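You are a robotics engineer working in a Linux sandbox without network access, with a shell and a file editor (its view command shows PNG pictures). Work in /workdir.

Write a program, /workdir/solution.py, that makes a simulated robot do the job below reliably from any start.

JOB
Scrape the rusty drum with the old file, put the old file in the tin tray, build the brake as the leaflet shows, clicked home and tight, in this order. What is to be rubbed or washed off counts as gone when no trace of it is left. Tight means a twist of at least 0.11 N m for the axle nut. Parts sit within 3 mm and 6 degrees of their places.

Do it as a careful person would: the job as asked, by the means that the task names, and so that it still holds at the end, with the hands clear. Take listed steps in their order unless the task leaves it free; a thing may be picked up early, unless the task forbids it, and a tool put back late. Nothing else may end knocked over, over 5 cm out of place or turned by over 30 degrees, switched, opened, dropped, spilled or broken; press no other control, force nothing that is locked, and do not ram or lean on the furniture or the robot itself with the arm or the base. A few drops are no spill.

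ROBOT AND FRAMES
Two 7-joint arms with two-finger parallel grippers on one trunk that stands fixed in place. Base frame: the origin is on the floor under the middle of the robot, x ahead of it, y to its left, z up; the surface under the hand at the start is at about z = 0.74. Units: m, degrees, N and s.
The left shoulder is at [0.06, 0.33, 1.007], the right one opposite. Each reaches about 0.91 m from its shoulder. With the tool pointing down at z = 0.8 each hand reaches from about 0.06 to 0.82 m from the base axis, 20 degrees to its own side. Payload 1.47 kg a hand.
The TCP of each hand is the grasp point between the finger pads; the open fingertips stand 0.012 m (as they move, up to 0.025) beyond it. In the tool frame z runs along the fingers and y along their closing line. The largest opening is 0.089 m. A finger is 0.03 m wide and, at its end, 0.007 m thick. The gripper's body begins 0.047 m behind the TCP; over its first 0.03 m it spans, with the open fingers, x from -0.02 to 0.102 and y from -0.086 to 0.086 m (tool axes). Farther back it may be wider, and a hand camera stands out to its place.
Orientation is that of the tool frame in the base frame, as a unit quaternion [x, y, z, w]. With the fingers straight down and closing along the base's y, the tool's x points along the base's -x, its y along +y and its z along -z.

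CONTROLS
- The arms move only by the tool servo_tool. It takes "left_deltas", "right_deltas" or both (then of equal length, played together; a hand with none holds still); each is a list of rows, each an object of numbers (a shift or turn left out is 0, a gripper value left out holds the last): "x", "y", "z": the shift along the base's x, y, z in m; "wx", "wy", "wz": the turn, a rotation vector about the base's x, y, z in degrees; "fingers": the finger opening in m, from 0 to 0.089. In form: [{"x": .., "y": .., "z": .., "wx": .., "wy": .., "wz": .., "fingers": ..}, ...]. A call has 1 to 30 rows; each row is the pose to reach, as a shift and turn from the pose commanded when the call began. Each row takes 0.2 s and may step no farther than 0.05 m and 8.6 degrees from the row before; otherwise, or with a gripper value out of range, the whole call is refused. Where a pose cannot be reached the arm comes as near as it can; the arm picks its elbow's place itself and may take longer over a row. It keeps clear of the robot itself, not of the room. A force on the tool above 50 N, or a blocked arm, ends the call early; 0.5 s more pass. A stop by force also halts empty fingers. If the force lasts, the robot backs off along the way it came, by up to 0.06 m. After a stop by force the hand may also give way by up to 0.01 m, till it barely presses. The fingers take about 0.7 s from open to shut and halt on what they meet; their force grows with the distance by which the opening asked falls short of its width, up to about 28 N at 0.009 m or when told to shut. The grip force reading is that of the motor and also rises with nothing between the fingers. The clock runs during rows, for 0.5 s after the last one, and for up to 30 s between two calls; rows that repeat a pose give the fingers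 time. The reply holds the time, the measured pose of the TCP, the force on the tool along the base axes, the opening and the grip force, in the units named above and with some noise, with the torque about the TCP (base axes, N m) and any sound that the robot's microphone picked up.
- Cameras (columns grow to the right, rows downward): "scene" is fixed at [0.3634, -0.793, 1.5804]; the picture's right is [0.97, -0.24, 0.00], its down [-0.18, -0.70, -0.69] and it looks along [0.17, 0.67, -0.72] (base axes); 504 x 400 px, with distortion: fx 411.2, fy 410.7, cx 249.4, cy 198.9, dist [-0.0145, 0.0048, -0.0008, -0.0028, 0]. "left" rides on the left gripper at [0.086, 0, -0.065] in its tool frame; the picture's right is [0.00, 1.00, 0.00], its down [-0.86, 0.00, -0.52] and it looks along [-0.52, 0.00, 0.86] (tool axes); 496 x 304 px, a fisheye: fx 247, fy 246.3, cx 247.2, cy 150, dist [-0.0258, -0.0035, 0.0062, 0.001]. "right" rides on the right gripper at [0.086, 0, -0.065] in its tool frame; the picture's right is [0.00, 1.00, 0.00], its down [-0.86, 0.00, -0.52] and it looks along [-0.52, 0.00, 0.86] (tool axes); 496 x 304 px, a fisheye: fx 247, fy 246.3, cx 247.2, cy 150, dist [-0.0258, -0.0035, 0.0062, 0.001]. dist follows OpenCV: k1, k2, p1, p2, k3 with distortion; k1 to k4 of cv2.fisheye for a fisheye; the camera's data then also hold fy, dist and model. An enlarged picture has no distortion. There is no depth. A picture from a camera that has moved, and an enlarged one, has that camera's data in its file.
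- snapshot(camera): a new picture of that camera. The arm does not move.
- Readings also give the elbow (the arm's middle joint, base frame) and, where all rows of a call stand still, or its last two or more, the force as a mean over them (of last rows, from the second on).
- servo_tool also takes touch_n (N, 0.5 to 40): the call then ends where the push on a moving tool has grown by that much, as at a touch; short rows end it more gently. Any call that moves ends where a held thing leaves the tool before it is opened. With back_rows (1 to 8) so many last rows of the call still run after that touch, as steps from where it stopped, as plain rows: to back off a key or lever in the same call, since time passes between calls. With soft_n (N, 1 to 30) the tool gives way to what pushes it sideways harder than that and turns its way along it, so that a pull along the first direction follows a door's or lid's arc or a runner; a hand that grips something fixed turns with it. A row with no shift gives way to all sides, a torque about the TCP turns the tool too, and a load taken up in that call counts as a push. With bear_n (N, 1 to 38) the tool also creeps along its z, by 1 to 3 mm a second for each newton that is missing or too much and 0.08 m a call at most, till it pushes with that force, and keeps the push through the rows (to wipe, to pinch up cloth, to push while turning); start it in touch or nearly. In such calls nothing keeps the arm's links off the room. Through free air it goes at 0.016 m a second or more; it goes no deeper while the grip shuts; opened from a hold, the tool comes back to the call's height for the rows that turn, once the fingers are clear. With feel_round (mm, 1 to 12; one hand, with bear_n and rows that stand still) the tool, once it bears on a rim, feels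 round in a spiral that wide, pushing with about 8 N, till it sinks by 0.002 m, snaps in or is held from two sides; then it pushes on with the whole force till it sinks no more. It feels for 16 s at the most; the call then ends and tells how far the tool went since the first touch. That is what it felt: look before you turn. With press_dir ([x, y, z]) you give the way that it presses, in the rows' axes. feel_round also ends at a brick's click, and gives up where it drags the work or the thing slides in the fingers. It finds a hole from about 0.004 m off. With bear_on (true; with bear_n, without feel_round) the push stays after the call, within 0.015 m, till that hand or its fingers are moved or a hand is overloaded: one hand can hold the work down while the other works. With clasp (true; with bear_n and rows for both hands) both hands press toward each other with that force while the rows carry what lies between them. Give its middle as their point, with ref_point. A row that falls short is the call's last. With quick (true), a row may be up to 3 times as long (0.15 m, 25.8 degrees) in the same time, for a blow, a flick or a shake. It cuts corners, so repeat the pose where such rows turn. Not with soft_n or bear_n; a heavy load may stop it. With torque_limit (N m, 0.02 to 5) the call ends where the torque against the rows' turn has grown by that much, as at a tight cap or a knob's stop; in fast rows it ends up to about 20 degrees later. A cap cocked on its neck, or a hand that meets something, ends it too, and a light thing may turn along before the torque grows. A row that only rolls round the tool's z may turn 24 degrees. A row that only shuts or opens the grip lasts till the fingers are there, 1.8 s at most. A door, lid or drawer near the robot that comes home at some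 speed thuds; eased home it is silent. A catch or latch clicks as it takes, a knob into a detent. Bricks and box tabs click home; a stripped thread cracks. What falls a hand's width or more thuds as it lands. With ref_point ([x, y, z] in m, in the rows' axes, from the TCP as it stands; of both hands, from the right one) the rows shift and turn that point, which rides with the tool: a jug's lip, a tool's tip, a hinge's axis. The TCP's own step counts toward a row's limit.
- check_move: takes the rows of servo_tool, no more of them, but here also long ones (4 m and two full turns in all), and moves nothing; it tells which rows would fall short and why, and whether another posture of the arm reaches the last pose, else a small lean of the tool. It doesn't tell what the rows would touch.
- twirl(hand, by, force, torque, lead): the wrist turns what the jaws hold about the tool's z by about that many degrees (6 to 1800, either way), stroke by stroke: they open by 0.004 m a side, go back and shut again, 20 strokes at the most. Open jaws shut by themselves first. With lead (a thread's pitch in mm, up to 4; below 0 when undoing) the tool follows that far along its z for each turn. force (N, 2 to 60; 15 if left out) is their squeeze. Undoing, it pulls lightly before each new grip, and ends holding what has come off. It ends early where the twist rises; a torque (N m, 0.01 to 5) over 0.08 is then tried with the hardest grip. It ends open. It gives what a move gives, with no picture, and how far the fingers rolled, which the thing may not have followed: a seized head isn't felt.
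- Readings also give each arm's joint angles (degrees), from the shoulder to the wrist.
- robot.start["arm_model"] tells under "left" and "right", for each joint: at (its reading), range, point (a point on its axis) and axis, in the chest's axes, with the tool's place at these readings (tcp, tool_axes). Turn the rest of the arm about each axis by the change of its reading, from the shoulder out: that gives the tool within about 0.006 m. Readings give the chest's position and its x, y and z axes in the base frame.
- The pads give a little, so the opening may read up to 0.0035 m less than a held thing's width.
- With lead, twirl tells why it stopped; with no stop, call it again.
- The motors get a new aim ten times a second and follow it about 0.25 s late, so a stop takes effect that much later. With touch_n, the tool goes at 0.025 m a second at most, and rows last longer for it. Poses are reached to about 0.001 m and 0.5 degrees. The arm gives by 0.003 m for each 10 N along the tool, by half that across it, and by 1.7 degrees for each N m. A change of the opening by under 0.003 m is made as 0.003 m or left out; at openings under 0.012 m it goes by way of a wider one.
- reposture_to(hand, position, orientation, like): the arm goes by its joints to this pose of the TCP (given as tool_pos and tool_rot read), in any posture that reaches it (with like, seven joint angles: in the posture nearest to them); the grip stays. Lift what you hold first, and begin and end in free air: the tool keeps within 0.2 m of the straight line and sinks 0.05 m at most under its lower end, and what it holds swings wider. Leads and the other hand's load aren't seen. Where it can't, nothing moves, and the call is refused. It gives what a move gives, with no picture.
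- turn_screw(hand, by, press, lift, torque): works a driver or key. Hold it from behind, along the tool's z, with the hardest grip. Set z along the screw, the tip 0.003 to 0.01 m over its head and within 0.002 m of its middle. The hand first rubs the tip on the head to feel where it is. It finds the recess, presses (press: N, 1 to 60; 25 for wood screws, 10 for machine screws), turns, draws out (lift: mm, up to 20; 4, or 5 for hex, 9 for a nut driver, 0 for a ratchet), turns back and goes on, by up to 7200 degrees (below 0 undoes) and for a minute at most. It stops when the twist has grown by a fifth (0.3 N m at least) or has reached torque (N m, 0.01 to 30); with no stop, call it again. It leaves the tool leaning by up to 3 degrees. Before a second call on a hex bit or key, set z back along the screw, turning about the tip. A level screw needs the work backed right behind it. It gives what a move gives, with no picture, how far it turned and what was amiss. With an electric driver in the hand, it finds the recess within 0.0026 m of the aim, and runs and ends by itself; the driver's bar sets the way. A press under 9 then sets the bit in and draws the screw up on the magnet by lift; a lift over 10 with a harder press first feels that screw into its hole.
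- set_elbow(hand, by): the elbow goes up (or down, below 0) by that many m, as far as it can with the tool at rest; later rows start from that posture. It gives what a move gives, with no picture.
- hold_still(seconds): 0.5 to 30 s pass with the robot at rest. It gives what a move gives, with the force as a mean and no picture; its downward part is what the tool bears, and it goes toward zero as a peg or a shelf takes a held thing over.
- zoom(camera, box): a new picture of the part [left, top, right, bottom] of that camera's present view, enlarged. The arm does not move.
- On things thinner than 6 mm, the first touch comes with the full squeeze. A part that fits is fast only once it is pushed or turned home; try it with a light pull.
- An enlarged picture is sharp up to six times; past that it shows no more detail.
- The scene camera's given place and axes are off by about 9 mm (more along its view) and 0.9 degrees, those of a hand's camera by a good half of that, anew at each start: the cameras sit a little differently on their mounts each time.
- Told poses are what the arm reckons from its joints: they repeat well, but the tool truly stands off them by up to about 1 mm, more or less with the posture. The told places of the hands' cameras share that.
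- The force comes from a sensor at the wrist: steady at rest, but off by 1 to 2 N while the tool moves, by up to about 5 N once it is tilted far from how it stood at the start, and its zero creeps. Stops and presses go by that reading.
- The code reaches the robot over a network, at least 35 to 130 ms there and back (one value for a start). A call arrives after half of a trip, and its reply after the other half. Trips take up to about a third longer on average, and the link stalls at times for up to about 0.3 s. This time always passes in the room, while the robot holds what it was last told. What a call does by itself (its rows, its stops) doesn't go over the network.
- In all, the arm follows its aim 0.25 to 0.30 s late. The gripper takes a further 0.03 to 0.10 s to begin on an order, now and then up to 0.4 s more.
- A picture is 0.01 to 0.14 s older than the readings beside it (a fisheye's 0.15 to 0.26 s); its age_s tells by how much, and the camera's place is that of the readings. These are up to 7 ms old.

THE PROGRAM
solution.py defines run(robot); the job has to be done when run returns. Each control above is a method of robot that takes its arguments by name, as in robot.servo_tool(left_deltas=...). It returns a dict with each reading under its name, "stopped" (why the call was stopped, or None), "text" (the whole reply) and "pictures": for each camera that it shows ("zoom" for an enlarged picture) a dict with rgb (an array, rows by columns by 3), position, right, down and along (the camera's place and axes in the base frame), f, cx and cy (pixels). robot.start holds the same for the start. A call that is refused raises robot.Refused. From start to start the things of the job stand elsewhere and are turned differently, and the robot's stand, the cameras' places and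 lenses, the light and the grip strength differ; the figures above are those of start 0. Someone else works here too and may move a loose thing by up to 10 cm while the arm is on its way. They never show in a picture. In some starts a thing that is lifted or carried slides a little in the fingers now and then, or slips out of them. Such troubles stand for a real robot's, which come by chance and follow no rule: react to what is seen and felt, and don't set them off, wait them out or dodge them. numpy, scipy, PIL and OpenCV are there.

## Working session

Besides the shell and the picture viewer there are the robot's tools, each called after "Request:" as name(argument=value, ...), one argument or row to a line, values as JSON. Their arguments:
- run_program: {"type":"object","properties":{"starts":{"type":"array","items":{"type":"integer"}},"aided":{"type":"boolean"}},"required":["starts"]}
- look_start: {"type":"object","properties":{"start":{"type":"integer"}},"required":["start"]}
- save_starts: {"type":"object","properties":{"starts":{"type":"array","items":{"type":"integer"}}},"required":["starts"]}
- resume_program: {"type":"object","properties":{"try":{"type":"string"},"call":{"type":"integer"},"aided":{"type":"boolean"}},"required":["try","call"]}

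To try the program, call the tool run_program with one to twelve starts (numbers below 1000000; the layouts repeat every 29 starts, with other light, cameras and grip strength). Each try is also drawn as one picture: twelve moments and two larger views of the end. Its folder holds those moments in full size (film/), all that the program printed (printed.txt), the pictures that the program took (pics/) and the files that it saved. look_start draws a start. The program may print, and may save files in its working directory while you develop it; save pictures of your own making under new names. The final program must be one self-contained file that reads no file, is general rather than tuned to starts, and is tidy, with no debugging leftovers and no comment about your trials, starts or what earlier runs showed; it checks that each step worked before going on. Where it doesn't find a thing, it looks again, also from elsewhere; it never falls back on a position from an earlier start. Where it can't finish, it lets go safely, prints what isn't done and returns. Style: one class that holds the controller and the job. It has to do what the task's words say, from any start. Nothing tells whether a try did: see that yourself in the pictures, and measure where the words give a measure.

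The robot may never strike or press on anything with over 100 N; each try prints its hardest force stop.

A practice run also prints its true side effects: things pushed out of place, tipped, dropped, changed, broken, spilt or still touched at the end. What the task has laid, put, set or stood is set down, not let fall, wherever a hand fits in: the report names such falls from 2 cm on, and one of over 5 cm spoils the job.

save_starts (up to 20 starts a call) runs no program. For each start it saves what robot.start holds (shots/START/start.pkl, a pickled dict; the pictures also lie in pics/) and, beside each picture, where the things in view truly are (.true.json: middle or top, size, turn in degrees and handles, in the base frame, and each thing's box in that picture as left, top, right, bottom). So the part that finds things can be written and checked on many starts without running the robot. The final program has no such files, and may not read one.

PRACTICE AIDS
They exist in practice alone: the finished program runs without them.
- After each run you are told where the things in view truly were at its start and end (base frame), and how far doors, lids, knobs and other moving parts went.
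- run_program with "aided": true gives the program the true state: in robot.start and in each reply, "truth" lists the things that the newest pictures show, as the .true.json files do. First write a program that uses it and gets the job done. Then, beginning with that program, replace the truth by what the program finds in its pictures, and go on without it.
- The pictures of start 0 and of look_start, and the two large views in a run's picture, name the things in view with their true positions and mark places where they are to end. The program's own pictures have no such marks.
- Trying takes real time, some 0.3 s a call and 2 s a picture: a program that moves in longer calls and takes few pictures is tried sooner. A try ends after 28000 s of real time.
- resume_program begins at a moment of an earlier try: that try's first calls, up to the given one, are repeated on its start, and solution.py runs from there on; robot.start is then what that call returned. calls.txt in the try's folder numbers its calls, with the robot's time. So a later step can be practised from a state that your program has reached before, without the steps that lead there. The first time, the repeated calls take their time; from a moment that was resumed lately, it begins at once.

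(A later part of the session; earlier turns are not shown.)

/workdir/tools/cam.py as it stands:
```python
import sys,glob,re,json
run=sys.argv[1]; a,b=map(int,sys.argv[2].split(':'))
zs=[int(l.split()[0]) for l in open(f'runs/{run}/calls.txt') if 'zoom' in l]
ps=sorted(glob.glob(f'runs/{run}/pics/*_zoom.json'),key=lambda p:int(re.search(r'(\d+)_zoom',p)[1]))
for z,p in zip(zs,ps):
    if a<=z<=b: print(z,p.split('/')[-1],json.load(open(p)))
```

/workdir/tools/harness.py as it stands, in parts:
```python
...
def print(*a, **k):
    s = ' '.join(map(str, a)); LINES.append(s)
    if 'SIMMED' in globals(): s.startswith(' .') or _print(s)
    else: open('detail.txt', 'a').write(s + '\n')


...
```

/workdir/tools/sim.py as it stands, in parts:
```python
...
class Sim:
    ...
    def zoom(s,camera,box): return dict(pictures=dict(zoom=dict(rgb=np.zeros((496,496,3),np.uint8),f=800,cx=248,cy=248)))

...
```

View /workdir/view/a.png

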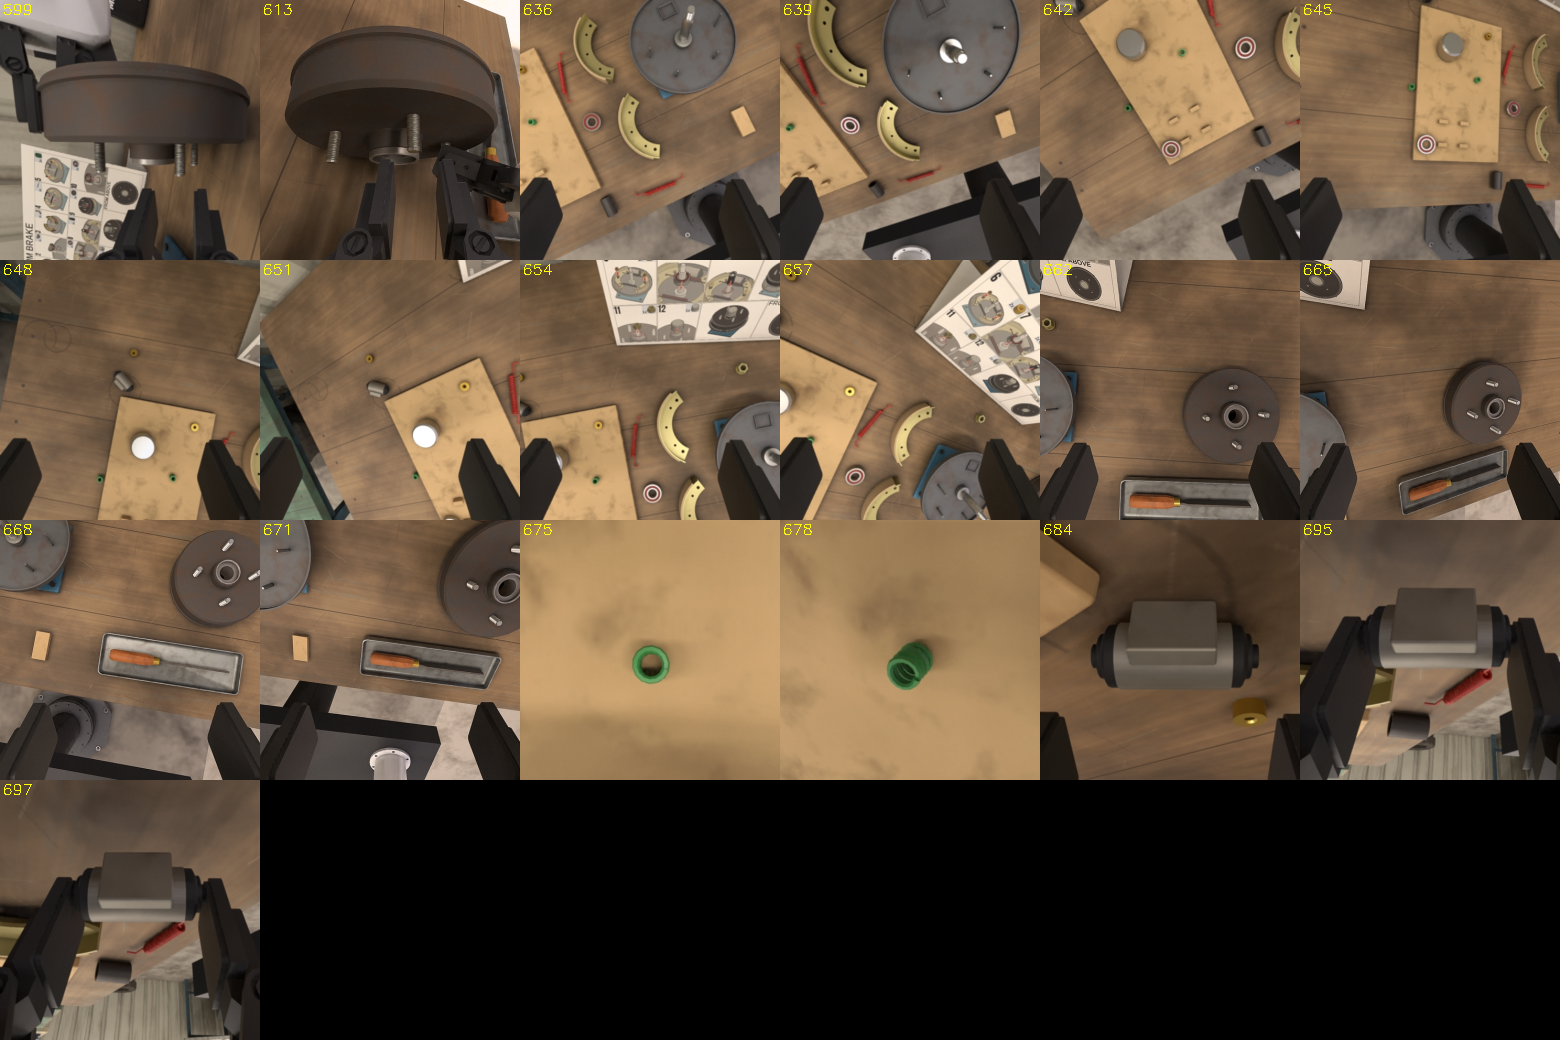

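```bash
cd /workdir && cat src/66_drum.py; cat tools/harness.py; cat a7.py; python3 tools/cam.py 055_start28 570:614; ls runs/055_start28/pics | sed -n '1,12p'; ls runs/055_start28/pics | wc -l
```

```text
    # ------------------------------------------------------------ moving the drum
    # It is too heavy for one hand, so it is dragged and tipped over on the table, and only carried with both.

    def clearance(self, drum, centres):
        """How far the drum's rim stays from everything else when it stands at each of these centres."""
        points = self.obstacles(drum)
        return KDTree(points[points[:, 2] < self.table + 80, :2]).query(np.array(centres)[..., :2])[0] - 97.5

    def hold_on(self, hand, drum, grip):
        """The tool's pose for this grip, after a look at the drum; standing on edge, it may have rolled."""
        if abs(drum["pose"][2, 2]) > 0.5:
            pose, borne = self.glance(hand, drum, (1.5, 1.5, 0.5, 0.5, 0.5, 1))
            if borne is not None and borne < 0.35:
                raise Surprise("the drum is not where it was")
        else:
            skin = self.skin(drum)
            axes = frame(Z, drum["pose"][:3, 2], skin[skin[:, 2].argmin()])
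            pose, borne = self.glance(hand, drum, (4, 6, 0.6, 4, 1, 2), axes, 3, (8, 0, 0))
        return placed(drum["pose"] @ grip, apply(pose if (borne or 0) > 0.42 else drum["pose"], grip[:3, 3]))

    def grab(self, hand, drum, grip, width, back=45):
        """Takes hold of the drum with this grip, on a part of it that is this thick, without pushing it."""
        self.fingers(hand, opened(width, 14))
        for farther in (0, 8, -8):
            self.travel(hand, drawn_back(drum["pose"] @ grip, back + farther))
            tool = self.hold_on(hand, drum, grip)
            self.align(hand, drawn_back(tool, back - 10))
            free = self.force(hand)
            with suppress(Surprise):
                self.reach(hand, tool)
                self.fingers(hand, 0)
                if abs(self.width(hand) - width) < 3.5:
                    self.unload(hand, free)
                    return
                self.release(hand, width)
        raise Surprise("the drum is not held")

    def release(self, hand, width, back=55):
        self.fingers(hand, opened(width, 14))
        self.follow({hand: between(self.aim[hand], drawn_back(self.aim[hand], back), 15)})

    def drag_drum(self, goal, slack):
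        """Draws the drum by its hub to the goal, a pose on the table, and turns a stud toward the goal's x, within the slack."""
        hand = "right"
        for tries_left in range(5, -1, -1):
            drum = self.examine_big("drum", 115, 0)
            pose, level = drum["pose"], 35.5 if drum["pose"][2, 2] < 0 else 47.5
            way, spin = (goal - pose)[:3, 3] * [1, 1, 0], wrap(heading(goal[:3, 0]) - heading(pose[:3, 0]), 90)
            if norm(way) < 5 and abs(spin) < slack or not tries_left:
                return drum
            bends = [np.zeros(3)] if norm(way) > 2 * abs(spin) else list(max(25, abs(spin)) * compass(np.arange(0, 360, 30)))
            bend = max(bends, key=lambda bend: self.clearance(drum, pose[:3, 3] + way / 2 + bend))
            count = int(max(norm(way) + 2 * norm(bend), 3 * abs(spin)) / 6) + 4
            moves = np.array([shift((way + 3 * unit(way)) * k + bend * np.sin(np.pi * k)) @ turn(spin * k * Z, pose[:3, 3])
                              for k in np.linspace(0, 1, count)])
            angles = grid(heading(pose[:3, 0]) + np.arange(0, 360, 15), (0, 10, 20))
            tools = [placed(downward(yaw, pitch), np.r_[pose[:2, 3], 0]) @ shift(0, 0, 12 - fingertip(52)) for yaw, pitch in angles]
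            tools = [lifted(tool, self.table + level - apply(tool, corners_of(hand_boxes(52)[:1]))[:, 2].min()) for tool in tools]
            fair = [self.room(tool, hand_boxes(66), self.obstacles(), 2) > 1 for tool in tools]
            paths = [[drawn_back(tool, 45), *(moves[[0, count // 2, -1]] @ tool)] for tool in tools]
            tool = tools[self.choose("drag the drum", hand, paths, np.where(fair, angles[:, 1] / 5, np.inf), hand_boxes(66),
                                     self.obstacles(drum))]
            self.grab(hand, drum, inv(pose) @ tool, 52)
            tool, free = self.aim[hand], self.force(hand)
            self.follow({hand: [lifted(tool, 2.5), *(lifted(move @ tool, 5) for move in moves), *[moves[-1] @ tool] * 2]})
            self.unload(hand, free)
            self.release(hand, 52)
            drum["pose"] = moves[-1] @ pose

    def tipping(self, drum, foot, gaps=(5, 3, 1.5)):
        """The grips on rim, side stud and top stud by which the drum is tipped over from this pose on the table."""
        poses, points = foot @ roll_over(), self.obstacles(drum)
        rims = [inv(OPEN_UP) @ placed(downward(90, pitch), (-93.5, 0, 60 + pitch / 4)) for pitch in (0, 10, 20)]
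        rim = rims[self.choose("tip the drum", "right", [poses[:85:21] @ grip for grip in rims], np.arange(3.0),
                               hand_boxes(22), points)]
        out = Y * np.sign(apply(inv(poses[84]), self.arm["left"]["shoulder"])[1])
        outward = heading(apply(poses[84], STUD * out) - self.arm["left"]["shoulder"])
        sides = [stud_grip(out, unit(compass(outward + yaw) - slope * Z) @ poses[84, :3, :3], side)
                 for yaw, slope, side in grid((-10, 0, 10, 20, 30), (0.25, 0.35, 0.5, 0.7), (-1, 1))]
        paths = [[drawn_back(poses[84] @ grip, back) for back in (0, 55)] for grip in sides]
        near = np.vstack([points, apply(poses[84], self.shapes["drum"]["skin"])])
        sides = [(cost, sides[i]) for cost, i in self.easiest("left", paths, 0, hand_boxes(24), near)]
        tops = [stud_grip(-X, (turn(-yaw * Z) @ turn(-slope * Y))[:3, :3] @ -Z, -1)
                for yaw, slope in grid(np.arange(-24, 25, 6), (48, 42, 36))]
        paths = [[drawn_back(poses[84] @ grip, 45), *(poses[84::24] @ grip), drawn_back(poses[180] @ grip, 20)] for grip in tops]
        tops = [(cost, tops[i]) for cost, i in self.easiest("right", paths, 0, hand_boxes(24), points, 10)]
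        for gap in gaps:
            _, side, top = easiest_pair(sides, tops, 55, gap)
            if side is not None:
                return poses, rim, side, top
        raise Trouble("there is no way to lower the drum")

    def stand_drum(self):
        """Draws the drum to where it is near enough to be scraped and has room to be tipped over."""
        (drum,) = self.all("drum")
        feet = [self.on_bench(x, -240) @ turn(yaw * Z) for x, yaw in grid(np.arange(-20, 101, 10), (-90, -82, -98))]
        gaps = [self.clearance(drum, apply(foot, grid(spaced(0, 170, 20), [0], [0]))).min() for foot in feet]
        for i in np.argsort(np.arange(len(feet)) / 10 - np.minimum(gaps, 22)):
            with suppress(Trouble):
                self.tipping(drum, shift(6, -4, 0) @ feet[i], [5])
                break
        else:
            raise Trouble("there is no room to turn the drum over")
        return self.drag_drum(feet[i], 3)

    def turn_drum(self):
        """Turns the drum studs up: the right hand tips it on edge, the left one steadies it, the right one lowers it."""
        if self.all("drum")[0]["pose"][2, 2] > 0:
            return
        drum = self.stand_drum()
        spin = wrap(heading(drum["pose"][:3, 0]) + 90, 90) - 90
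        poses, rim, side, top = self.tipping(drum, shift(drum["pose"][:2, 3], self.table) @ turn(spin * Z))
        drum["pose"] = poses[0]
        self.grab("right", drum, rim, 7.3)
        poses = self.aim["right"] @ inv(poses[0] @ rim) @ poses
        path = [lifted(poses[tilt] @ rim, -np.interp(tilt, (20, 50), (0.5, 2.5))) for tilt in (*range(2, 40, 2), *range(42, 85, 3))]
        self.follow({"right": path})
        drum["pose"] = poses[84]
        try:
            self.grab("left", drum, side, 9.4, 55)
            self.release("right", 7.3)
            self.grab("right", drum, top, 9.4)
        except Trouble:
            if self.width("right") > 12:
                self.grab("right", drum, rim, 7.3)
                self.release("left", 9.4, 90)
            self.follow({"right": between(self.aim["right"], path[-1], 5) + path[::-1]})
            self.release("right", 7.3)
            drum["pose"] = poses[0]
            raise
        self.release("left", 9.4, 90)
        off = shift((self.aim["right"] - poses[84] @ top)[:2, 3], 0)
        self.follow({"right": [off @ pose @ top for pose in poses[87::3]] + [lifted(off @ poses[180] @ top, -2)] * 2})
        self.release("right", 9.4)
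        drum["pose"] = off @ poses[180]
        self.park("left")
        self.examine_big("drum", 115, 0)

    def carrying(self, drum, start, goal):
        """Grips on opposite studs by which both hands can carry the drum from start to goal, and their cost."""
        poses, options = np.array([start, lifted(start, 175), lifted(goal, 112), goal]), {}
        points = np.vstack([self.obstacles(drum), apply(start, self.shapes["drum"]["skin"])])
        for hand, out in ("left", Y), ("right", -Y):
            grips = np.array([stud_grip(out, turn(yaw * Z)[:3, :3] @ unit(-out * slope - Z), 1)
                              for yaw, slope in grid(np.arange(-60, 61, 15), (0.5, 0.75, 1, 1.3))])
            paths = np.array([[drawn_back(start @ grip, 45), *(poses @ grip), drawn_back(goal @ grip, 45)] for grip in grips])
            lever = norm((drawn_back(paths, 110)[..., :3, 3] - self.arm[hand]["shoulder"])[..., :2]).max(1)
            options[hand] = [(cost, grips[i]) for cost, i in self.easiest(
                hand, paths, (np.maximum(lever - 650, 0) / 40) ** 2, hand_boxes(24), points)]
        cost, *grips = easiest_pair(options["left"], options["right"], 45, 5)
        return cost, dict(zip(options, grips))

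    def carry(self, drum, goal, step=6, **options):
        """Takes the drum, which both hands hold, straight to the goal, slowly enough for a stretched arm to keep up."""
        way, grips = between(drum["pose"], goal, step), {hand: inv(drum["pose"]) @ aim for hand, aim in self.aim.items()}
        self.follow({hand: [pose @ grip for pose in way] for hand, grip in grips.items()}, **options)
        drum["pose"] = placed(goal, np.mean([apply(self.aim[hand], inv(grip)[:3, 3]) for hand, grip in grips.items()], 0))

    def check_carried(self, drum):
        """Looks with both cameras how the drum truly hangs."""
        seen = [self.glance(hand, drum, (3, 3, 4, 2, 2, 2), span=8) for hand in self.arm]
        steps = [np.r_[(pose - drum["pose"])[:3, 3], twist(drum["pose"], pose)] for pose, borne in seen if (borne or 0) > 0.45]
        if steps:
            step = np.mean(steps, 0)
            drum["pose"] = shift(step[:3]) @ turn(step[3:], drum["pose"][:3, 3]) @ drum["pose"]

    def lower_drum(self, drum, goal):
        """Lowers the carried drum over the spindle, and feels about wherever it comes to rest early."""
        for height in (98, 98, 50):
            self.carry(drum, lifted(goal, height))
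            self.check_carried(drum)
        self.carry(drum, lifted(goal, 40))
        offsets, lowest = [], np.inf
        while True:
            for push in (8, 12):
                self.carry(drum, placed(goal, np.r_[drum["pose"][:2, 3], goal[2, 3] - 4]), 4, touch_n=push)
                short = (drum["pose"] - goal)[2, 3]
                if not 4 < short < 12:
                    break
            if short < lowest - 2:
                centre, lowest = drum["pose"][:3, 3].copy(), short
                offsets = [radius * compass(way) for radius, way in grid((1.2, 2.4), (0, 180, 90, 270, 45, 225, 135, 315))]
            if short < 7 or not offsets:
                return short < 7
            self.carry(drum, placed(goal, centre + offsets.pop(0) + 3 * Z))

    def lift_drum(self, drum, start, goal):
        """Carries the drum onto the spindle, or back if it does not go on; tells which."""
        self.carry(drum, lifted(start, 15), 3)
        self.carry(drum, lifted(start, 175))
        self.carry(drum, lifted(goal, 112))
        if self.lower_drum(drum, goal):
            return True
        for pose in lifted(goal, 112), lifted(start, 175), lifted(start, 20):
            self.carry(drum, pose)
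        self.carry(drum, lifted(start, -10), 4, touch_n=8)
        return False

    def mount_drum(self, place):
        """Brings the drum next to the plate, lifts it by two studs and sets it on."""
        self.turn_drum()
        (drum,), goal = self.all("drum"), self.plate @ place
        spots = [self.on_bench(*radius * compass(way)[:2]) for radius, way in grid((212, 225), np.arange(-130, -69, 10))]
        spots = [spot for spot in spots if self.clearance(drum, np.linspace(spot[:3, 3], drum["pose"][:3, 3], 12)).min()
                 > min(8, self.clearance(drum, drum["pose"][:3, 3]) - 1) and self.clearance(drum, spot[:3, 3]) > 8]
        least, spot = min(((self.carrying(drum, spot, goal)[0], spot) for spot in spots), key=lambda option: option[0],
                          default=(np.inf, None))
        for slack in (20, 6):
            if np.isfinite(least):
                drum = self.drag_drum(spot, slack)
            yaw = heading(drum["pose"][:3, 0])
            start = drum["pose"] = drum["pose"] @ turn((wrap(yaw, 90) - yaw) * Z)
            goal = placed(start, goal[:3, 3])
            cost, grips = self.carrying(drum, start, goal)
            if cost < least + 1.5:
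                break
        if not np.isfinite(cost):
            raise Trouble("there is no way to lift the drum")
        self.park("left")
        for hand in ("right", "left"):
            self.grab(hand, drum, grips[hand], 9.4)
        free = {hand: self.force(hand) for hand in grips}
        try:
            seated = self.lift_drum(drum, start, goal)
        except Surprise:
            for hand in grips:
                if self.width(hand) > 5:
                    self.move(hand, placed(self.tool(hand), np.r_[self.tool(hand)[:2, 3], self.table + 70]), touch_n=12)
            raise
        self.carry(drum, lifted(drum["pose"], -3), 1)
        for hand in grips:
            self.unload(hand, free[hand])
        for hand in grips:
            self.release(hand, 9.4)
        drum["pose"] = goal if seated else start
        if not seated:
            raise Surprise("the drum does not go on")
        drum["fixed"] = True


# ================= DEV HARNESS (not part of the final program) =================
import pickle, traceback, time
np.set_printoptions(precision=1, suppress=True, linewidth=190)
ARM0 = {'left': {'at': [86.88, -32.02, -47.3, 107.95, -23.08, 94.51, -137.68], 'range': [[-175.0, 175.0], [-116.0, 118.0], [-175.0, 175.0], [-3.0, 181.0], [-175.0, 175.0], [-95.0, 178.0], [-175.0, 175.0]], 'point': [[0.06, 0.33, 0.0], [0.06, 0.33, 0.0], [0.0516, 0.4851, 0.2484], [0.0917, 0.4571, 0.2673], [0.3602, 0.2534, 0.3661], [0.3602, 0.2534, 0.3661], [0.4166, 0.2022, 0.2692]], 'axis': [[0.0, 0.0, -1.0], [0.9985, 0.0543, 0.0], [0.0288, -0.5294, -0.8479], [0.6432, 0.6591, -0.3897], [-0.7368, 0.6713, -0.0808], [0.6734, 0.7392, 0.0011], [-0.0024, 0.0007, 1.0]], 'tcp': [0.417, 0.2021, 0.1194], 'tool_axes': [[-1.0, 0.0003, -0.0024], [0.0003, 1.0, -0.0007], [0.0024, -0.0007, -1.0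]]}, 'right': {'at': [56.77, -24.31, -19.02, 109.67, -7.73, 93.42, -141.1], 'range': [[-175.0, 175.0], [-116.0, 118.0], [-175.0, 175.0], [-3.0, 181.0], [-175.0, 175.0], [-95.0, 178.0], [-175.0, 175.0]], 'point': [[0.06, -0.33, 0.0], [0.06, -0.33, 0.0], [-0.0061, -0.4309, 0.267], [0.033, -0.4024, 0.2874], [0.3021, -0.1989, 0.3846], [0.3021, -0.1989, 0.3846], [0.3613, -0.1512, 0.2876]], 'axis': [[0.0, 0.0, 1.0], [-0.8364, 0.548, 0.0], [-0.2257, -0.3444, 0.9113], [-0.6281, 0.7665, 0.1342], [0.7772, 0.6264, 0.0598], [-0.6275, 0.7786, -0.0001], [0.0001, 0.0, -1.0]], 'tcp': [0.3614, -0.1512, 0.1378], 'tool_axes': [[-1.0, 0.0005, -0.0001], [0.0005, 1.0, 0.0], [0.0001, 0.0, -1.0]]}}
LOG = []; TRUTH = {}; LINES = []; _print = print
def print(*a, **k):
    s = ' '.join(map(str, a)); LINES.append(s)
    if 'SIMMED' in globals(): s.startswith(' .') or _print(s)
    else: open('detail.txt', 'a').write(s + '\n')


class Proxy:
    def __init__(s, robot):
        s.r = robot; s.Refused = robot.Refused; s.start = dict(robot.start); s.n = 0; s.truth = robot.start.get('truth')
        s.start.setdefault('arm_model', ARM0)
        if 'left' not in s.start.get('pictures', {}):
            lens = dict(f=247.0, fy=246.3, cx=247.2, cy=150.0, rgb=np.zeros((304, 496, 3), np.uint8), dist=[-0.0258, -0.0035, 0.0062, 0.001], model='fisheye')
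            s.start['pictures'] = dict(left=lens, right=lens)
        if 'left_tool_pos' not in s.start:
            s.start.update({k: v for k, v in robot.hold_still(seconds=0.5).items() if k != 'pictures'})

    def __getattr__(s, name):
        def call(**kw):
            s.n += 1
            try: r = getattr(s.r, name)(**kw)
            except s.Refused as e:
                print('   #%d REFUSED %s: %s' % (s.n, name, e), flush=True); raise
            s.truth = r.get('truth') or s.truth
            for t in r.get('truth') or []: TRUTH[t['name'], tuple(t.get('centre', t.get('top')))] = t
            if name not in ('zoom', 'snapshot', 'check_move'):
                t = [l[:150].split('; the commanded')[0] for l in r['text'].split('\n') if l and not l.startswith(('left_', 'right_', 'chest', 'time', 'left joints', 'right joints', 'truth'))]
                t = [l for l in t if 'changed by as much as was asked' not in l and not l.startswith('stops so far') and 'mean' not in l[:40]]
                if t: print('   #%d %s:' % (s.n, name[:5]), ' | '.join(t) if name != 'twirl' else ' | '.join(l for l in r['text'].split('\n') if l and not l.startswith(('left_', 'right_', 'chest', 'time'))), flush=True)
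                hs = [h for h in ('left', 'right') if h + '_deltas' in kw or kw.get('hand') == h]
                if hs: print(' .#%d t%.0f %s' % (s.n, r['time'], name[:5]), *[x for h in hs for x in (h[0], 1000 * np.array(r[h + '_tool_pos']), 'F', np.array(r[h + '_contact_force']), 'M', (100 * np.array(r[h + '_wrist_torque'])).round().astype(int), 'w%.1f g%.0f' % (1000 * r[h + '_grip_width'], r[h + '_gripper_force']), 'n%d' % len(kw.get(h + '_deltas', [])))], {k: v for k, v in kw.items() if k.endswith('_n') or k == 'feel_round'} or '')
            return r
        return call


def keep(j, view, tag, **more):
    LOG.append(dict(view={k: view[k] for k in ('pose', 'f', 'c', 'hand', 'tool', 'fingers')}, jpg=cv2.imencode('.jpg', view['rgb'], [cv2.IMWRITE_JPEG_QUALITY, 96])[1], tag=tag, n=j.robot.n, tools={h: j.tool(h) for h in j.arm}, widths={h: j.width(h) for h in j.arm}, **more)); return view


def say(j, h, tag, goal=None):
    t = j.tool(h)
    print('#%d t%.0f %s %s' % (j.robot.n, j.state['time'], tag, h), *([t[:3, 3]] if goal is None else ('off', (t - goal)[:3, 3], twist(goal, t))), 'F', j.force(h), 'w %.1f' % j.width(h), flush=True)


def tap(name, after):
    old = getattr(BrakeJob, name)
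    def new(j, *a, **k):
        first = len(LOG); r = old(j, *a, **k); after(j, r, first, *a, **k); return r
    setattr(BrakeJob, name, new)


def mark(first, kind, pose, tag):
    for e in LOG[first:]: e['over'] = [(kind, pose)]; e['tag'] = tag + ' ' + kind


def _glance(j, r, first, hand, th, *a, **k):
    mark(first, th['kind'], r[0], 'held' if th is j.load[hand] else 'glance'); R = j.tool(hand)[:3, :3] if th is j.load[hand] else np.eye(3)
    print('   [%d] %s' % (first, LOG[-1]['tag']), (apply(r[0], j.shapes[th['kind']]['middle']) - j.ball(th)[0]) @ R, twist(th['pose'], r[0]) @ R, 'q', r[1] and round(r[1], 2), flush=True)


def _examine(j, r, first, th, *a, **k):
    mark(first, th['kind'], th['pose'], 'exam')
    if not r or VERBOSE: print('   [%d] examine' % first, th['kind'], r, j.ball(th)[0], 'tilt %.0f' % angle(th['pose'][:3, 2], Z), flush=True)


VERBOSE = False; DEEP = False; CHECK = {}; WATCH = []
tap('picture', lambda j, r, first, *a, **k: keep(j, r, 'view')); tap('glance', _glance); tap('examine', _examine)
tap('survey', lambda j, r, first: print('#%d t%.0f surveyed' % (j.robot.n, j.state['time']), flush=True))
tap('tug', lambda j, r, first, th: print('   tugged', th['kind'], r))
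tap('take', lambda j, r, first, h, th, i, tool, *a: say(j, h, 'picked %s lean %.0f' % (th['kind'], angle(tool[:3, 2], -Z))))
tap('drag', lambda j, r, first, th, sh: print('   dragged', r, th['kind'], j.ball(th)[0]))
tap('set_down', lambda j, r, first, h, *a, **k: say(j, h, 'set down'))
tap('examine_big', lambda j, r, first, kind, *a: (mark(first, kind, r['pose'], 'big'), print('   [%d]' % first, kind, apply(inv(j.plate), r['pose'][:3, 3]), 'yaw %.1f' % heading(r['pose'][:3, 0]))))
tap('grab', lambda j, r, first, h, *a: say(j, h, 'grabbed', j.aim[h]))
tap('scrape_sector', lambda j, r, first, d, az, n: print('#%d t%.0f scraped' % (j.robot.n, j.state['time']), az, apply(j.load['right']['held'], FILE_END), j.width('right')))
tap('hand_over', lambda j, r, first, h, *a: say(j, OTHER[h], 'taken over'))
tap('press', lambda j, r, first, h, f, *a, **k: WATCH and say(j, h, '  press %g %s' % (f, k or ''), WATCH[0] @ inv(j.load[h]['held']) if j.load[h] else placed(j.tool(h), WATCH[0][:3, 3])))
tap('follow', lambda j, r, first, paths, *a, **k: DEEP and WATCH and [say(j, h, '     follow', WATCH[0] @ inv(j.load[h]['held'])) for h in paths if j.load[h]])
tap('unload', lambda j, r, first, h, f: WATCH and j.load[h] and say(j, h, '  unloaded', WATCH[0] @ inv(j.load[h]['held']) if j.load[h] else None))
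tap('move', lambda j, r, first, h, *a, **k: WATCH and 'touch_n' in k and j.load[h] and say(j, h, '  touch', WATCH[0] @ inv(j.load[h]['held'])))
tap('carry', lambda j, r, first, d, goal, *a, **k: print('   carried', (d['pose'] - j.plate)[:3, 3], 'lag', *[(j.tool(h) - j.aim[h])[:3, 3] for h in j.arm], 'F', *[j.force(h) for h in j.arm], 'w %.1f %.1f' % tuple(j.width(h) for h in j.arm)))
tap('swing', lambda j, r, first, h, pose, q: np.abs(j.joints(h) - q).max() > 8 and print('   posture off', j.joints(h) - q))
_attempt = BrakeJob.attempt
def attempt_(j, step, *a):
    checkpoint(j, '%d%s' % (len(CHECK), step.args[0] if isinstance(step, partial) else step.__name__)); return _attempt(j, step, *a)
BrakeJob.attempt = attempt_
_seat = BrakeJob.seat
def seat_(j, h, goal, *a):
    WATCH[:] = [goal]
    try: return _seat(j, h, goal, *a)
    finally: WATCH.clear()
BrakeJob.seat = seat_
_poke = BrakeJob.poke
def poke_(j, th, goal):
    WATCH[:] = [shift(np.r_[goal[:2, 3], apply(goal, j.shapes[th['kind']]['skin'])[:, 2].max() + 1.4] + fingertip(0) * Z)]
    try: r = _poke(j, th, goal); print('   poked', th['kind'], r); return r
    finally: WATCH.clear()
BrakeJob.poke = poke_
FIELDS = ('things', 'plate', 'board', 'table', 'mount', 'bias', 'load', 'rusty')


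def checkpoint(j, name):
    CHECK[name] = (j.robot.n, pickle.dumps({k: getattr(j, k) for k in FIELDS})); print('== CHECKPOINT', name, 'call', j.robot.n, 't%.0f' % j.state['time'], flush=True)


def run(robot):
    j = BrakeJob(Proxy(robot))
    if 'RESUME' in globals():
        j.robot.n = RESUME[1]; vars(j).update(pickle.loads(bytes.fromhex(RESUME[2]))); j.aim = {h: j.tool(h) for h in j.arm}
    try: main(j)
    except Exception: print(''.join(l for l in traceback.format_exc().splitlines(True) if '~~' not in l and '^^' not in l)[-900:])
    finally:
        if 'SIMMED' not in globals():
            _print('\n'.join(l[:110] for l in LINES if l.startswith(('Looking', 'MODE', 'There', 'Not', 'Done', 'Stopped')))[-500:]); _print([l for l in LINES if 'CHECKP' in l][-1:], LINES[-1].strip()[-90:])
        pickle.dump(dict(log=LOG, things=j.things, mount=j.mount, plate=j.plate, check=CHECK, truth=list(TRUTH.values())), open('log.pkl', 'wb'))


def which(j):
    s = j.robot.start
    return {-1509829: 0, -1239422: 1, -1938821: 2, -1707225: 3, -1598267: 4, -2243191: 5, -1050430: 6, -1207398: 7, -1290254: 8, -788536: 9, -2004119: 10, -1128596: 11, -921331: 12, -1971270: 13, -1965335: 14, -2227204: 15, -2036321: 16, -1167628: 17, -2037276: 18, -2822108: 19}.get(round(s["left_tool_pos"][0]*1e4+s["right_tool_pos"][1]*1e7))


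# SCENE_AT_TRAY
_rise = BrakeJob.rise
def _rise2(j, hand, height, *a, **k):
    if height == 150 and 'SIMMED' not in globals():
        j.robot.snapshot(camera='scene'); j.robot.zoom(camera='scene', box=[150, 200, 350, 400]); j.robot.snapshot(camera='right')
        print('   stuck in tray; tool', j.tool(hand)[:3, 3], 'held', j.load[hand]['held'][:3, 3], j.load[hand]['held'][:3, 0], 'tray', j.all('tray')[0]['pose'][:3, 3])
    return _rise(j, hand, height, *a, **k)
BrakeJob.rise = _rise2
def main(j):
    j.do_job()
570 622_zoom.json {'position': [0.3054, -0.5859, 0.9912], 'right': [-0.981, 0.1938, 0.0011], 'down': [0.1418, 0.7139, 0.6857], 'along': [0.1321, 0.6729, -0.7279], 'f': 434.4, 'cx': 247.6, 'cy': 269.3, 'age_s': 0.204}
573 625_zoom.json {'position': [0.4219, -0.3979, 1.0595], 'right': [-0.9997, 0.0233, -0.0008], 'down': [0.0224, 0.9694, 0.2445], 'along': [0.0064, 0.2445, -0.9696], 'f': 435.2, 'cx': 245.0, 'cy': 268.3, 'age_s': 0.208}
576 628_zoom.json {'position': [0.4523, -0.1667, 1.0125], 'right': [0.6317, -0.6798, 0.3728], 'down': [-0.7634, -0.4618, 0.4516], 'along': [-0.1349, -0.5698, -0.8106], 'f': 433.8, 'cx': 246.3, 'cy': 269.0, 'age_s': 0.209}
579 632_zoom.json {'position': [0.6148, -0.2205, 1.0264], 'right': [0.8063, -0.5916, -0.0025], 'down': [-0.5729, -0.7819, 0.2459], 'along': [-0.1474, -0.1967, -0.9693], 'f': 484.7, 'cx': 245.1, 'cy': 299.0, 'age_s': 0.203}
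582 635_zoom.json {'position': [0.5856, -0.3363, 1.0137], 'right': [0.3329, -0.8884, -0.3161], 'down': [-0.9407, -0.3361, -0.0459], 'along': [-0.0654, 0.3125, -0.9476], 'f': 486.6, 'cx': 246.6, 'cy': 297.7, 'age_s': 0.209}
587 640_zoom.json {'position': [0.665, -0.1448, 0.9094], 'right': [0.1365, -0.9906, 0.0045], 'down': [-0.8483, -0.1146, 0.5171], 'along': [-0.5117, -0.0744, -0.8559], 'f': 115.6, 'cx': 247.8, 'cy': 247.8, 'age_s': 0.219}
599 652_zoom.json {'position': [0.4075, -0.2876, 0.9212], 'right': [-0.5275, -0.1597, -0.8345], 'down': [-0.2351, 0.9712, -0.0371], 'along': [0.8164, 0.1766, -0.5499], 'f': 350.7, 'cx': 356.6, 'cy': 315.1, 'age_s': 0.206}
613 666_zoom.json {'position': [0.6278, -0.1715, 1.0162], 'right': [-0.9454, -0.0992, 0.3106], 'down': [-0.2418, 0.8523, -0.4638], 'along': [-0.2187, -0.5136, -0.8298], 'f': 411.7, 'cx': 291.3, 'cy': 231.6, 'age_s': 0.219}
000_left.json
000_left.png
000_right.json
000_right.png
000_scene.json
000_scene.png
005_zoom.json
005_zoom.png
009_zoom.json
009_zoom.png
013_zoom.json
013_zoom.png
444
```

```bash
cd /workdir && cat > solution.py <<'E'
def run(robot):
    print(robot.start["text"][:1800])
    for c in ("scene", "left", "right"):
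        robot.snapshot(camera=c)
    robot.zoom(camera="scene", box=[100, 40, 420, 360])
E
```

```text
(no output)
```

Request:
resume_program(
  try="055_start28",
  call=626,
)

```text
start 28: the program ran to its end; ended at 1251 s after 4 calls; force stops 1, the hardest at 58 N; side effects: none; picture: runs/056_start28/film.png
truly, at the start (base frame, m): old file middle [0.464, -0.023, 0.752], turned -117.0 degrees; rusty drum middle [0.676, -0.287, 0.776], turned -5.0 degrees; tray top [0.43, -0.349, 0.744], turned -88.0 degrees; new brake shoe middle [0.502, 0.146, 0.755], turned 90.0 degrees; hold-down spring middle [0.578, 0.491, 0.747], turned 179.0 degrees; wheel bearing middle [0.457, 0.456, 0.758], turned -160.0 degrees; new brake shoe middle [0.694, 0.159, 0.755], turned 86.0 degrees; hold-down spring middle [0.614, 0.339, 0.759], turned 74.0 degrees; wheel bearing middle [0.56, 0.227, 0.746], turned 146.0 degrees; bearing spacer middle [0.381, 0.272, 0.752], turned 90.0 degrees; wheel cylinder middle [0.794, 0.481, 0.751], turned 52.0 degrees; return spring middle [0.369, 0.155, 0.745], turned -94.0 degrees; spring retainer middle [0.862, 0.469, 0.744], turned -167.0 degrees; return spring middle [0.677, 0.241, 0.745], turned -16.0 degrees; spring retainer middle [0.727, 0.312, 0.756], turned 138.0 degrees; axle nut middle [0.79, -0.017, 0.746], turned 157.0 degrees
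truly, at the end (base frame, m): old file middle [0.43, -0.346, 0.756], turned -88.0 degrees; rusty drum middle [0.619, -0.416, 0.776], turned 52.0 degrees; tray top [0.43, -0.349, 0.744], turned -88.0 degrees; new brake shoe middle [0.502, 0.146, 0.755], turned 90.0 degrees; hold-down spring middle [0.578, 0.491, 0.747], turned 179.0 degrees; wheel bearing middle [0.457, 0.456, 0.758], turned -160.0 degrees; new brake shoe middle [0.694, 0.159, 0.755], turned 86.0 degrees; hold-down spring middle [0.614, 0.339, 0.759], turned 74.0 degrees; wheel bearing middle [0.56, 0.227, 0.746], turned 146.0 degrees; bearing spacer middle [0.381, 0.272, 0.752], turned 90.0 degrees; wheel cylinder middle [0.794, 0.481, 0.751], turned 52.0 degrees; return spring middle [0.369, 0.155, 0.745], turned -94.0 degrees; spring retainer middle [0.862, 0.469, 0.744], turned -167.0 degrees; return spring middle [0.677, 0.241, 0.745], turned -16.0 degrees; spring retainer middle [0.727, 0.312, 0.756], turned 138.0 degrees; axle nut middle [0.79, -0.017, 0.746], turned 157.0 degrees
time: 1250.9
left_tool_pos: [0.6018, -0.0318, 0.9089]
left_tool_rot: [0.791, -0.422, 0.373, -0.239]
left_contact_force: [0.7, -3.0, 0.6]
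left_wrist_torque: [0.0, -0.07, -0.07]
left_grip_width: 0.0223
left_gripper_force: 1.0
left_joint angles: [79.3, 31.1, -46.2, 110.7, -60.8, 17.8, 43.3]
left_elbow: [0.1311, 0.158, 1.2389]
right_tool_pos: [0.6401, -0.5045, 0.852]
right_tool_rot: [0.807, -0.505, -0.26, -0.162]
right_contact_force: [-0.2, 0.2, 0.1]
right_wrist_torque: [-0.04, 0.0, 0.03]
right_grip_width: 0.0232
right_gripper_force: 0.0
right_joint angles: [-26.4, 73.1, 0.9, 22.5, 22.0, 112.3, 41.5]
right_elbow: [0.325, -0.46, 1.0418]
chest position: [-0.0002, -0.0002, 1.0069]
chest axes: [[1.0, 0.0001, 0.0], [-0.0001, 1.0, 0.0002], [0.0, -0.0002, 1.0]]
stops so far: 1, the hardest at 58 N
stopped (left hand): the force on the tool passed its limit at 58 N (the readings are from after the stop); the commanded pose is now the measured one
```

```bash
cd /workdir && cp /tmp/solution_055.py solution.py && ls runs/056_start28/pics && python3 - <<'E'
import cv2,glob,numpy as np
ps=sorted(glob.glob('/workdir/runs/056_start28/pics/*.png')); print(ps)
ims=[cv2.resize(cv2.imread(p),(700,520)) for p in ps[-4:]]
cv2.imwrite('/workdir/view/a.png',np.vstack([np.hstack(ims[:2]),np.hstack(ims[2:])]))
E
```

```text
682_scene.json
682_scene.png
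683_left.json
683_left.png
684_right.json
684_right.png
685_zoom.json
685_zoom.png
['/workdir/runs/056_start28/pics/682_scene.png', '/workdir/runs/056_start28/pics/683_left.png', '/workdir/runs/056_start28/pics/684_right.png', '/workdir/runs/056_start28/pics/685_zoom.png']
```

View /workdir/view/a.png

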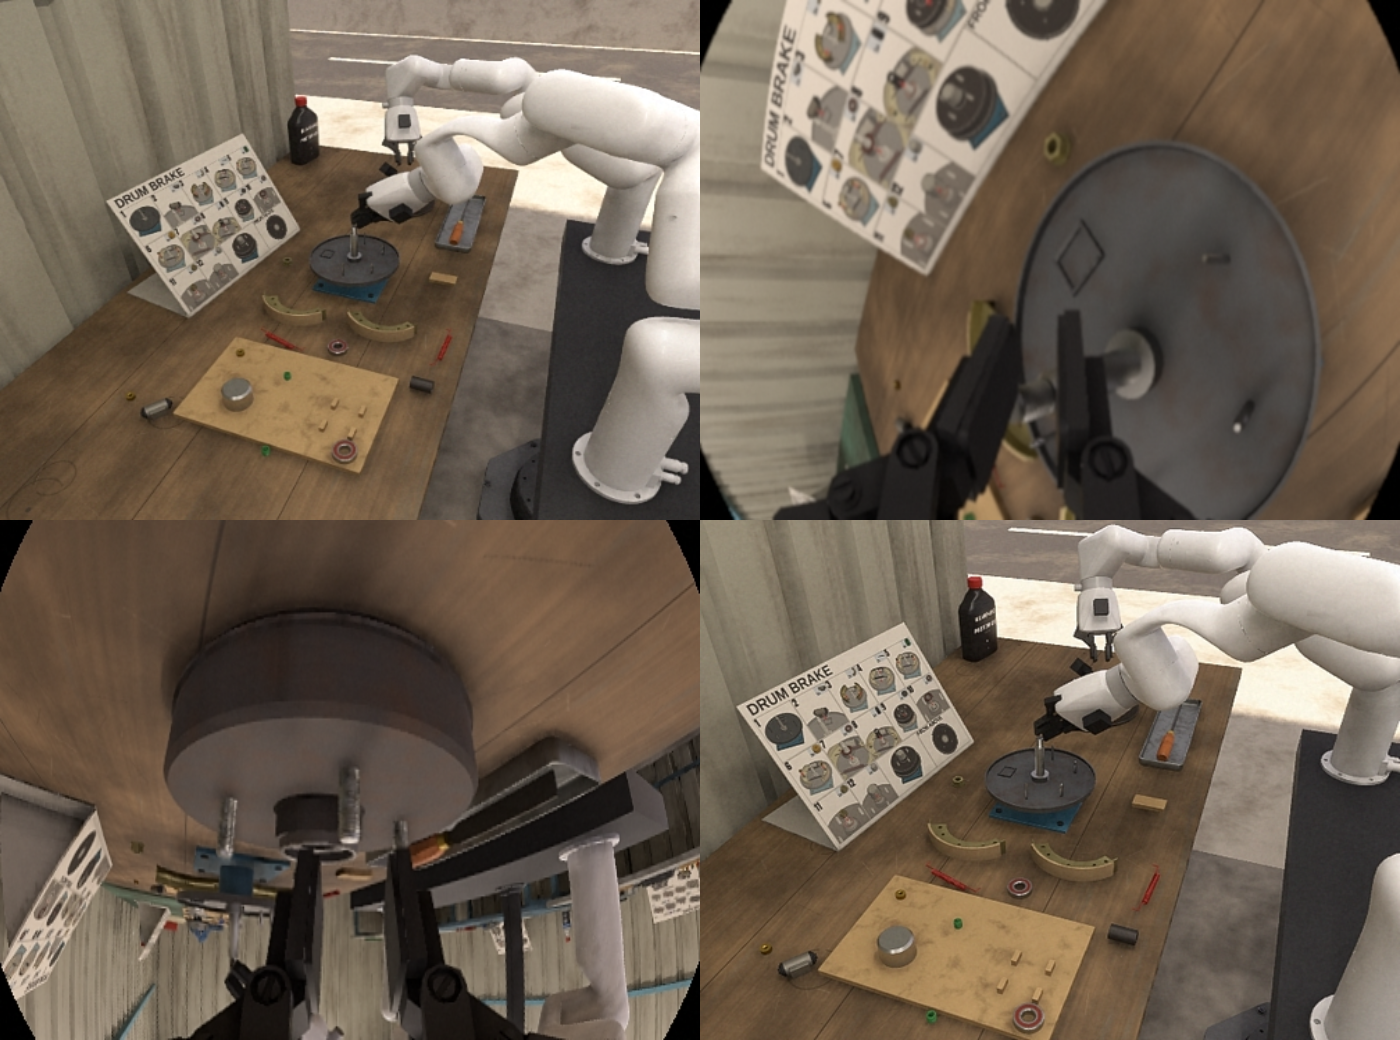

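```bash
cd /workdir && cat tools/sim.py; ls shots
```

```text
"kinematic stand-in for the robot: catches coding and planning errors before a real try"
import sys, os, pickle, numpy as np
from scipy.spatial.transform import Rotation
g={'__name__':'sol','SIMMED':1}; exec(compile(open('/workdir/solution.py').read(),'/workdir/solution.py','exec'),g); globals().update({k:v for k,v in g.items() if not k.startswith('__')})
class Sim:
    class Refused(Exception): pass
    def __init__(s,n):
        s.start=pickle.load(open(f'/workdir/shots/{n}/start.pkl','rb')); s.st={k:v for k,v in s.start.items() if k not in('pictures','arm_model')}; s.st['text']=''
        sys.path.insert(0,'/workdir/tools'); from truth import truth; s.start['truth']=s.st['truth']=truth(n)
        s.arm={h:make_arm(s.start['arm_model'][h],shift(0,0,1007)) for h in('left','right')}
    def get(s,h):
        T=shift(1000*np.array(s.st[h+'_tool_pos'])); T[:3,:3]=Rotation.from_quat(s.st[h+'_tool_rot']).as_matrix(); return T
    def put(s,h,T):
        s.st[h+'_tool_pos']=(T[:3,3]/1000).tolist(); s.st[h+'_tool_rot']=Rotation.from_matrix(T[:3,:3]).as_quat().tolist(); q=posture(s.arm[h],T,0)
        if q is None: print('SIM: unreachable',h,T[:3,3])
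        else: s.st[h+'_joint angles']=q.tolist()
    def servo_tool(s,**kw):
        for h in s.arm:
            rows=kw.get(h+'_deltas')
            if rows:
                assert len(rows)<=30; T=s.get(h); last=T
                for r in rows:
                    N=placed(turn([r.get(k,0) for k in('wx','wy','wz')])@T,T[:3,3]+1000*np.array([r.get(k,0) for k in 'xyz']))
                    assert norm((N-last)[:3,3])<50 and norm(twist(last,N))<8.6,'row too long'; last=N
                    if 'fingers' in r: s.st[h+'_grip_width']=r['fingers']
                s.put(h,last); s.st['time']+=0.2*len(rows)+0.5
        return dict(s.st)
    def reposture_to(s,hand,position,orientation,like):
        T=shift(1000*np.array(position)); T[:3,:3]=Rotation.from_quat(orientation).as_matrix(); s.put(hand,T); s.st['time']+=3; return dict(s.st)
    def hold_still(s,seconds): s.st['time']+=seconds; return dict(s.st)
    def twirl(s,**kw): return dict(s.st)
    def check_move(s,**kw): return dict(s.st)
    def zoom(s,camera,box): return dict(pictures=dict(zoom=dict(rgb=np.zeros((496,496,3),np.uint8),f=800,cx=248,cy=248)))

N=int(sys.argv[1]) if len(sys.argv)>1 else 0
KIND={'axle nut':'nut','bearing spacer':'spacer','grease cap':'cap','hold-down spring':'coil','new brake shoe':'shoe','return spring':'spring','spring retainer':'retainer','wheel bearing':'bearing','wheel cylinder':'cylinder','old file':'file','rusty drum':'drum','tin tray':'tray','tray':'tray'}
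PL=pickle.load(open('/workdir/plates.pkl','rb'))
def find_plate(j):
    rng=np.random.default_rng(N); j.plate=shift(*PL[N][0],800); j.table=740.
    j.things=[dict(kind='plate',pose=j.plate,fixed=True),dict(kind='block',pose=j.on_bench(-196,-59),fixed=True),dict(kind='board',pose=j.on_bench(-20,385),fixed=True),dict(kind='leaflet',pose=j.on_bench(*PL[N][1][:2])@turn(PL[N][1][2]*Z))]
    j.board=j.things[2]['pose']
    for t in j.robot.truth:
        k=KIND.get(t['name'])
        if not k: continue
        c=1000*np.array(t.get('centre',t.get('top'))); R=turn(t['yaw']*Z); up=c[2]-j.ground(c[None])[0]
        if k=='drum': R=R@turn(45*Z)@turn(180*X)
        if k in('spring','cylinder'): R=R@turn(90*Z)@turn((rng.choice([90,-90]) if k=='spring' else 0 if up>12.5 and rng.random()<.7 else rng.choice([86,-86,150]))*Y)
        if k in('nut','cap') and 'ODD' in os.environ: R=R@turn(rng.choice([0,180])*X)
        if k=='spacer' and up<15 or k=='coil' and 'ODD' in os.environ and rng.random()<.5 or k=='cap' and up>22: R=R@turn(90*Y)
        sk=apply(R,j.shapes[k]['skin']); lo,hi=j.shapes[k]['skin'].min(0),j.shapes[k]['skin'].max(0)
        p=c-apply(R,(lo+hi)/2); p[2]=(j.ground(c[None])[0] if k not in('file','drum','tray','shoe') else 740)-sk[:,2].min(); j.things.append(dict(kind=k,pose=placed(R,p)))
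    for k in j.missing(): j.things.append(dict(kind=k,pose=j.on_bench(rng.uniform(0,100),rng.uniform(540,600),-j.shapes[k]['skin'][:,2].min())))
BrakeJob.find_plate=find_plate; BrakeJob.survey=lambda j:None
BrakeJob.check_carried=lambda j,d:None
BrakeJob.glance=lambda j,h,t,*a,**k:(t['pose'],0.9)
def examine(j,t,*a):
    n=len(j.views(j.ball(t)[0],max(42,j.ball(t)[1]+14)))
    if n<2: print('SIM: few views',t['kind'],n)
    return True
BrakeJob.examine=examine
def examine_big(j,k,r,s):
    n=len(j.views(j.ball(j.all(k)[0])[0],r,2,30,'right'))
    if n<2: print('SIM: few views',k,n)
    return j.all(k)[0]
BrakeJob.examine_big=examine_big
BrakeJob.rusty_sectors=lambda j,d:print('rust views',len(j.views(apply(d['pose'],41.5*Z),95,3,22,'right'))) or []
W=[0]
def pre(name,f):
    old=getattr(BrakeJob,name)
    def new(j,*a,**k): f(j,*a,**k); return old(j,*a,**k)
    setattr(BrakeJob,name,new)
pre('close_on',lambda j,h,t,*a:W.__setitem__(0,j.grasps(t['kind'])['width'])); pre('grab',lambda j,h,d,g,w,*a:W.__setitem__(0,w)); pre('poke',lambda j,*a:W.__setitem__(0,0))
_f=BrakeJob.fingers; BrakeJob.fingers=lambda j,h,o:_f(j,h,o or W[0])
def press(j,h,f,*a,**k): j.clicks+=f>=20
BrakeJob.press=press; _s=Sim.twirl; Sim.twirl=lambda s,**k:dict(s.st,stopped="torque",**{k["hand"]+"_grip_width":0.029})
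_m=BrakeJob.move; BrakeJob.move=lambda j,h,goal,*a,**k:_m(j,h,lifted(goal,14) if k.get('touch_n')==2 and j.load[h] and j.load[h]['kind']=='file' else goal,*a,**k)
_w=BrakeJob.swing
_t=BrakeJob.travel
def travel(j,hand,goal,detour=True):
    try: return _t(j,hand,goal,detour)
    except Trouble:
        if not detour:
            arm,boxes,points=j.arm[hand],j.bulk(hand),j.surroundings(hand); print('DEBUG goal',goal[:3,3],goal[:3,2],'room',j.room(goal,boxes,points),'above',j.above(goal,boxes))
            for level in j.table+np.array([0,100,140,180,215,250,290,340]):
                down,end=j.raised(hand,goal,level,lambda p:True)
                if down is None: print(level,'unreachable'); continue
                steps=np.linspace(j.joints(hand),end,30); P=[forward(arm,q)[0] for q in steps]
                print(level,(down-goal)[:3,3],'down %.0f'%min(j.room(p,boxes,points,30) for p in between(down,goal,8)),'way',[round(j.room(p,boxes,points,60)) for p in P[::-3]],'above %.0f'%min(j.above(p,boxes) for p in P),end)
        raise
BrakeJob.travel=travel
import os; os.chdir('/tmp'); t0=time.time(); run(Sim(N)); print('cpu %.0f'%(time.time()-t0))
0
1
10
11
12
13
14
15
16
17
18
19
2
3
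4
5
6
7
8
9
```

Request:
save_starts(
  starts=[28,150],
)

```text
shots/28: start.pkl, pics/000_scene.true.json, pics/000_right.true.json, pics/000_left.true.json
shots/150: start.pkl, pics/000_scene.true.json, pics/000_right.true.json, pics/000_left.true.json
```

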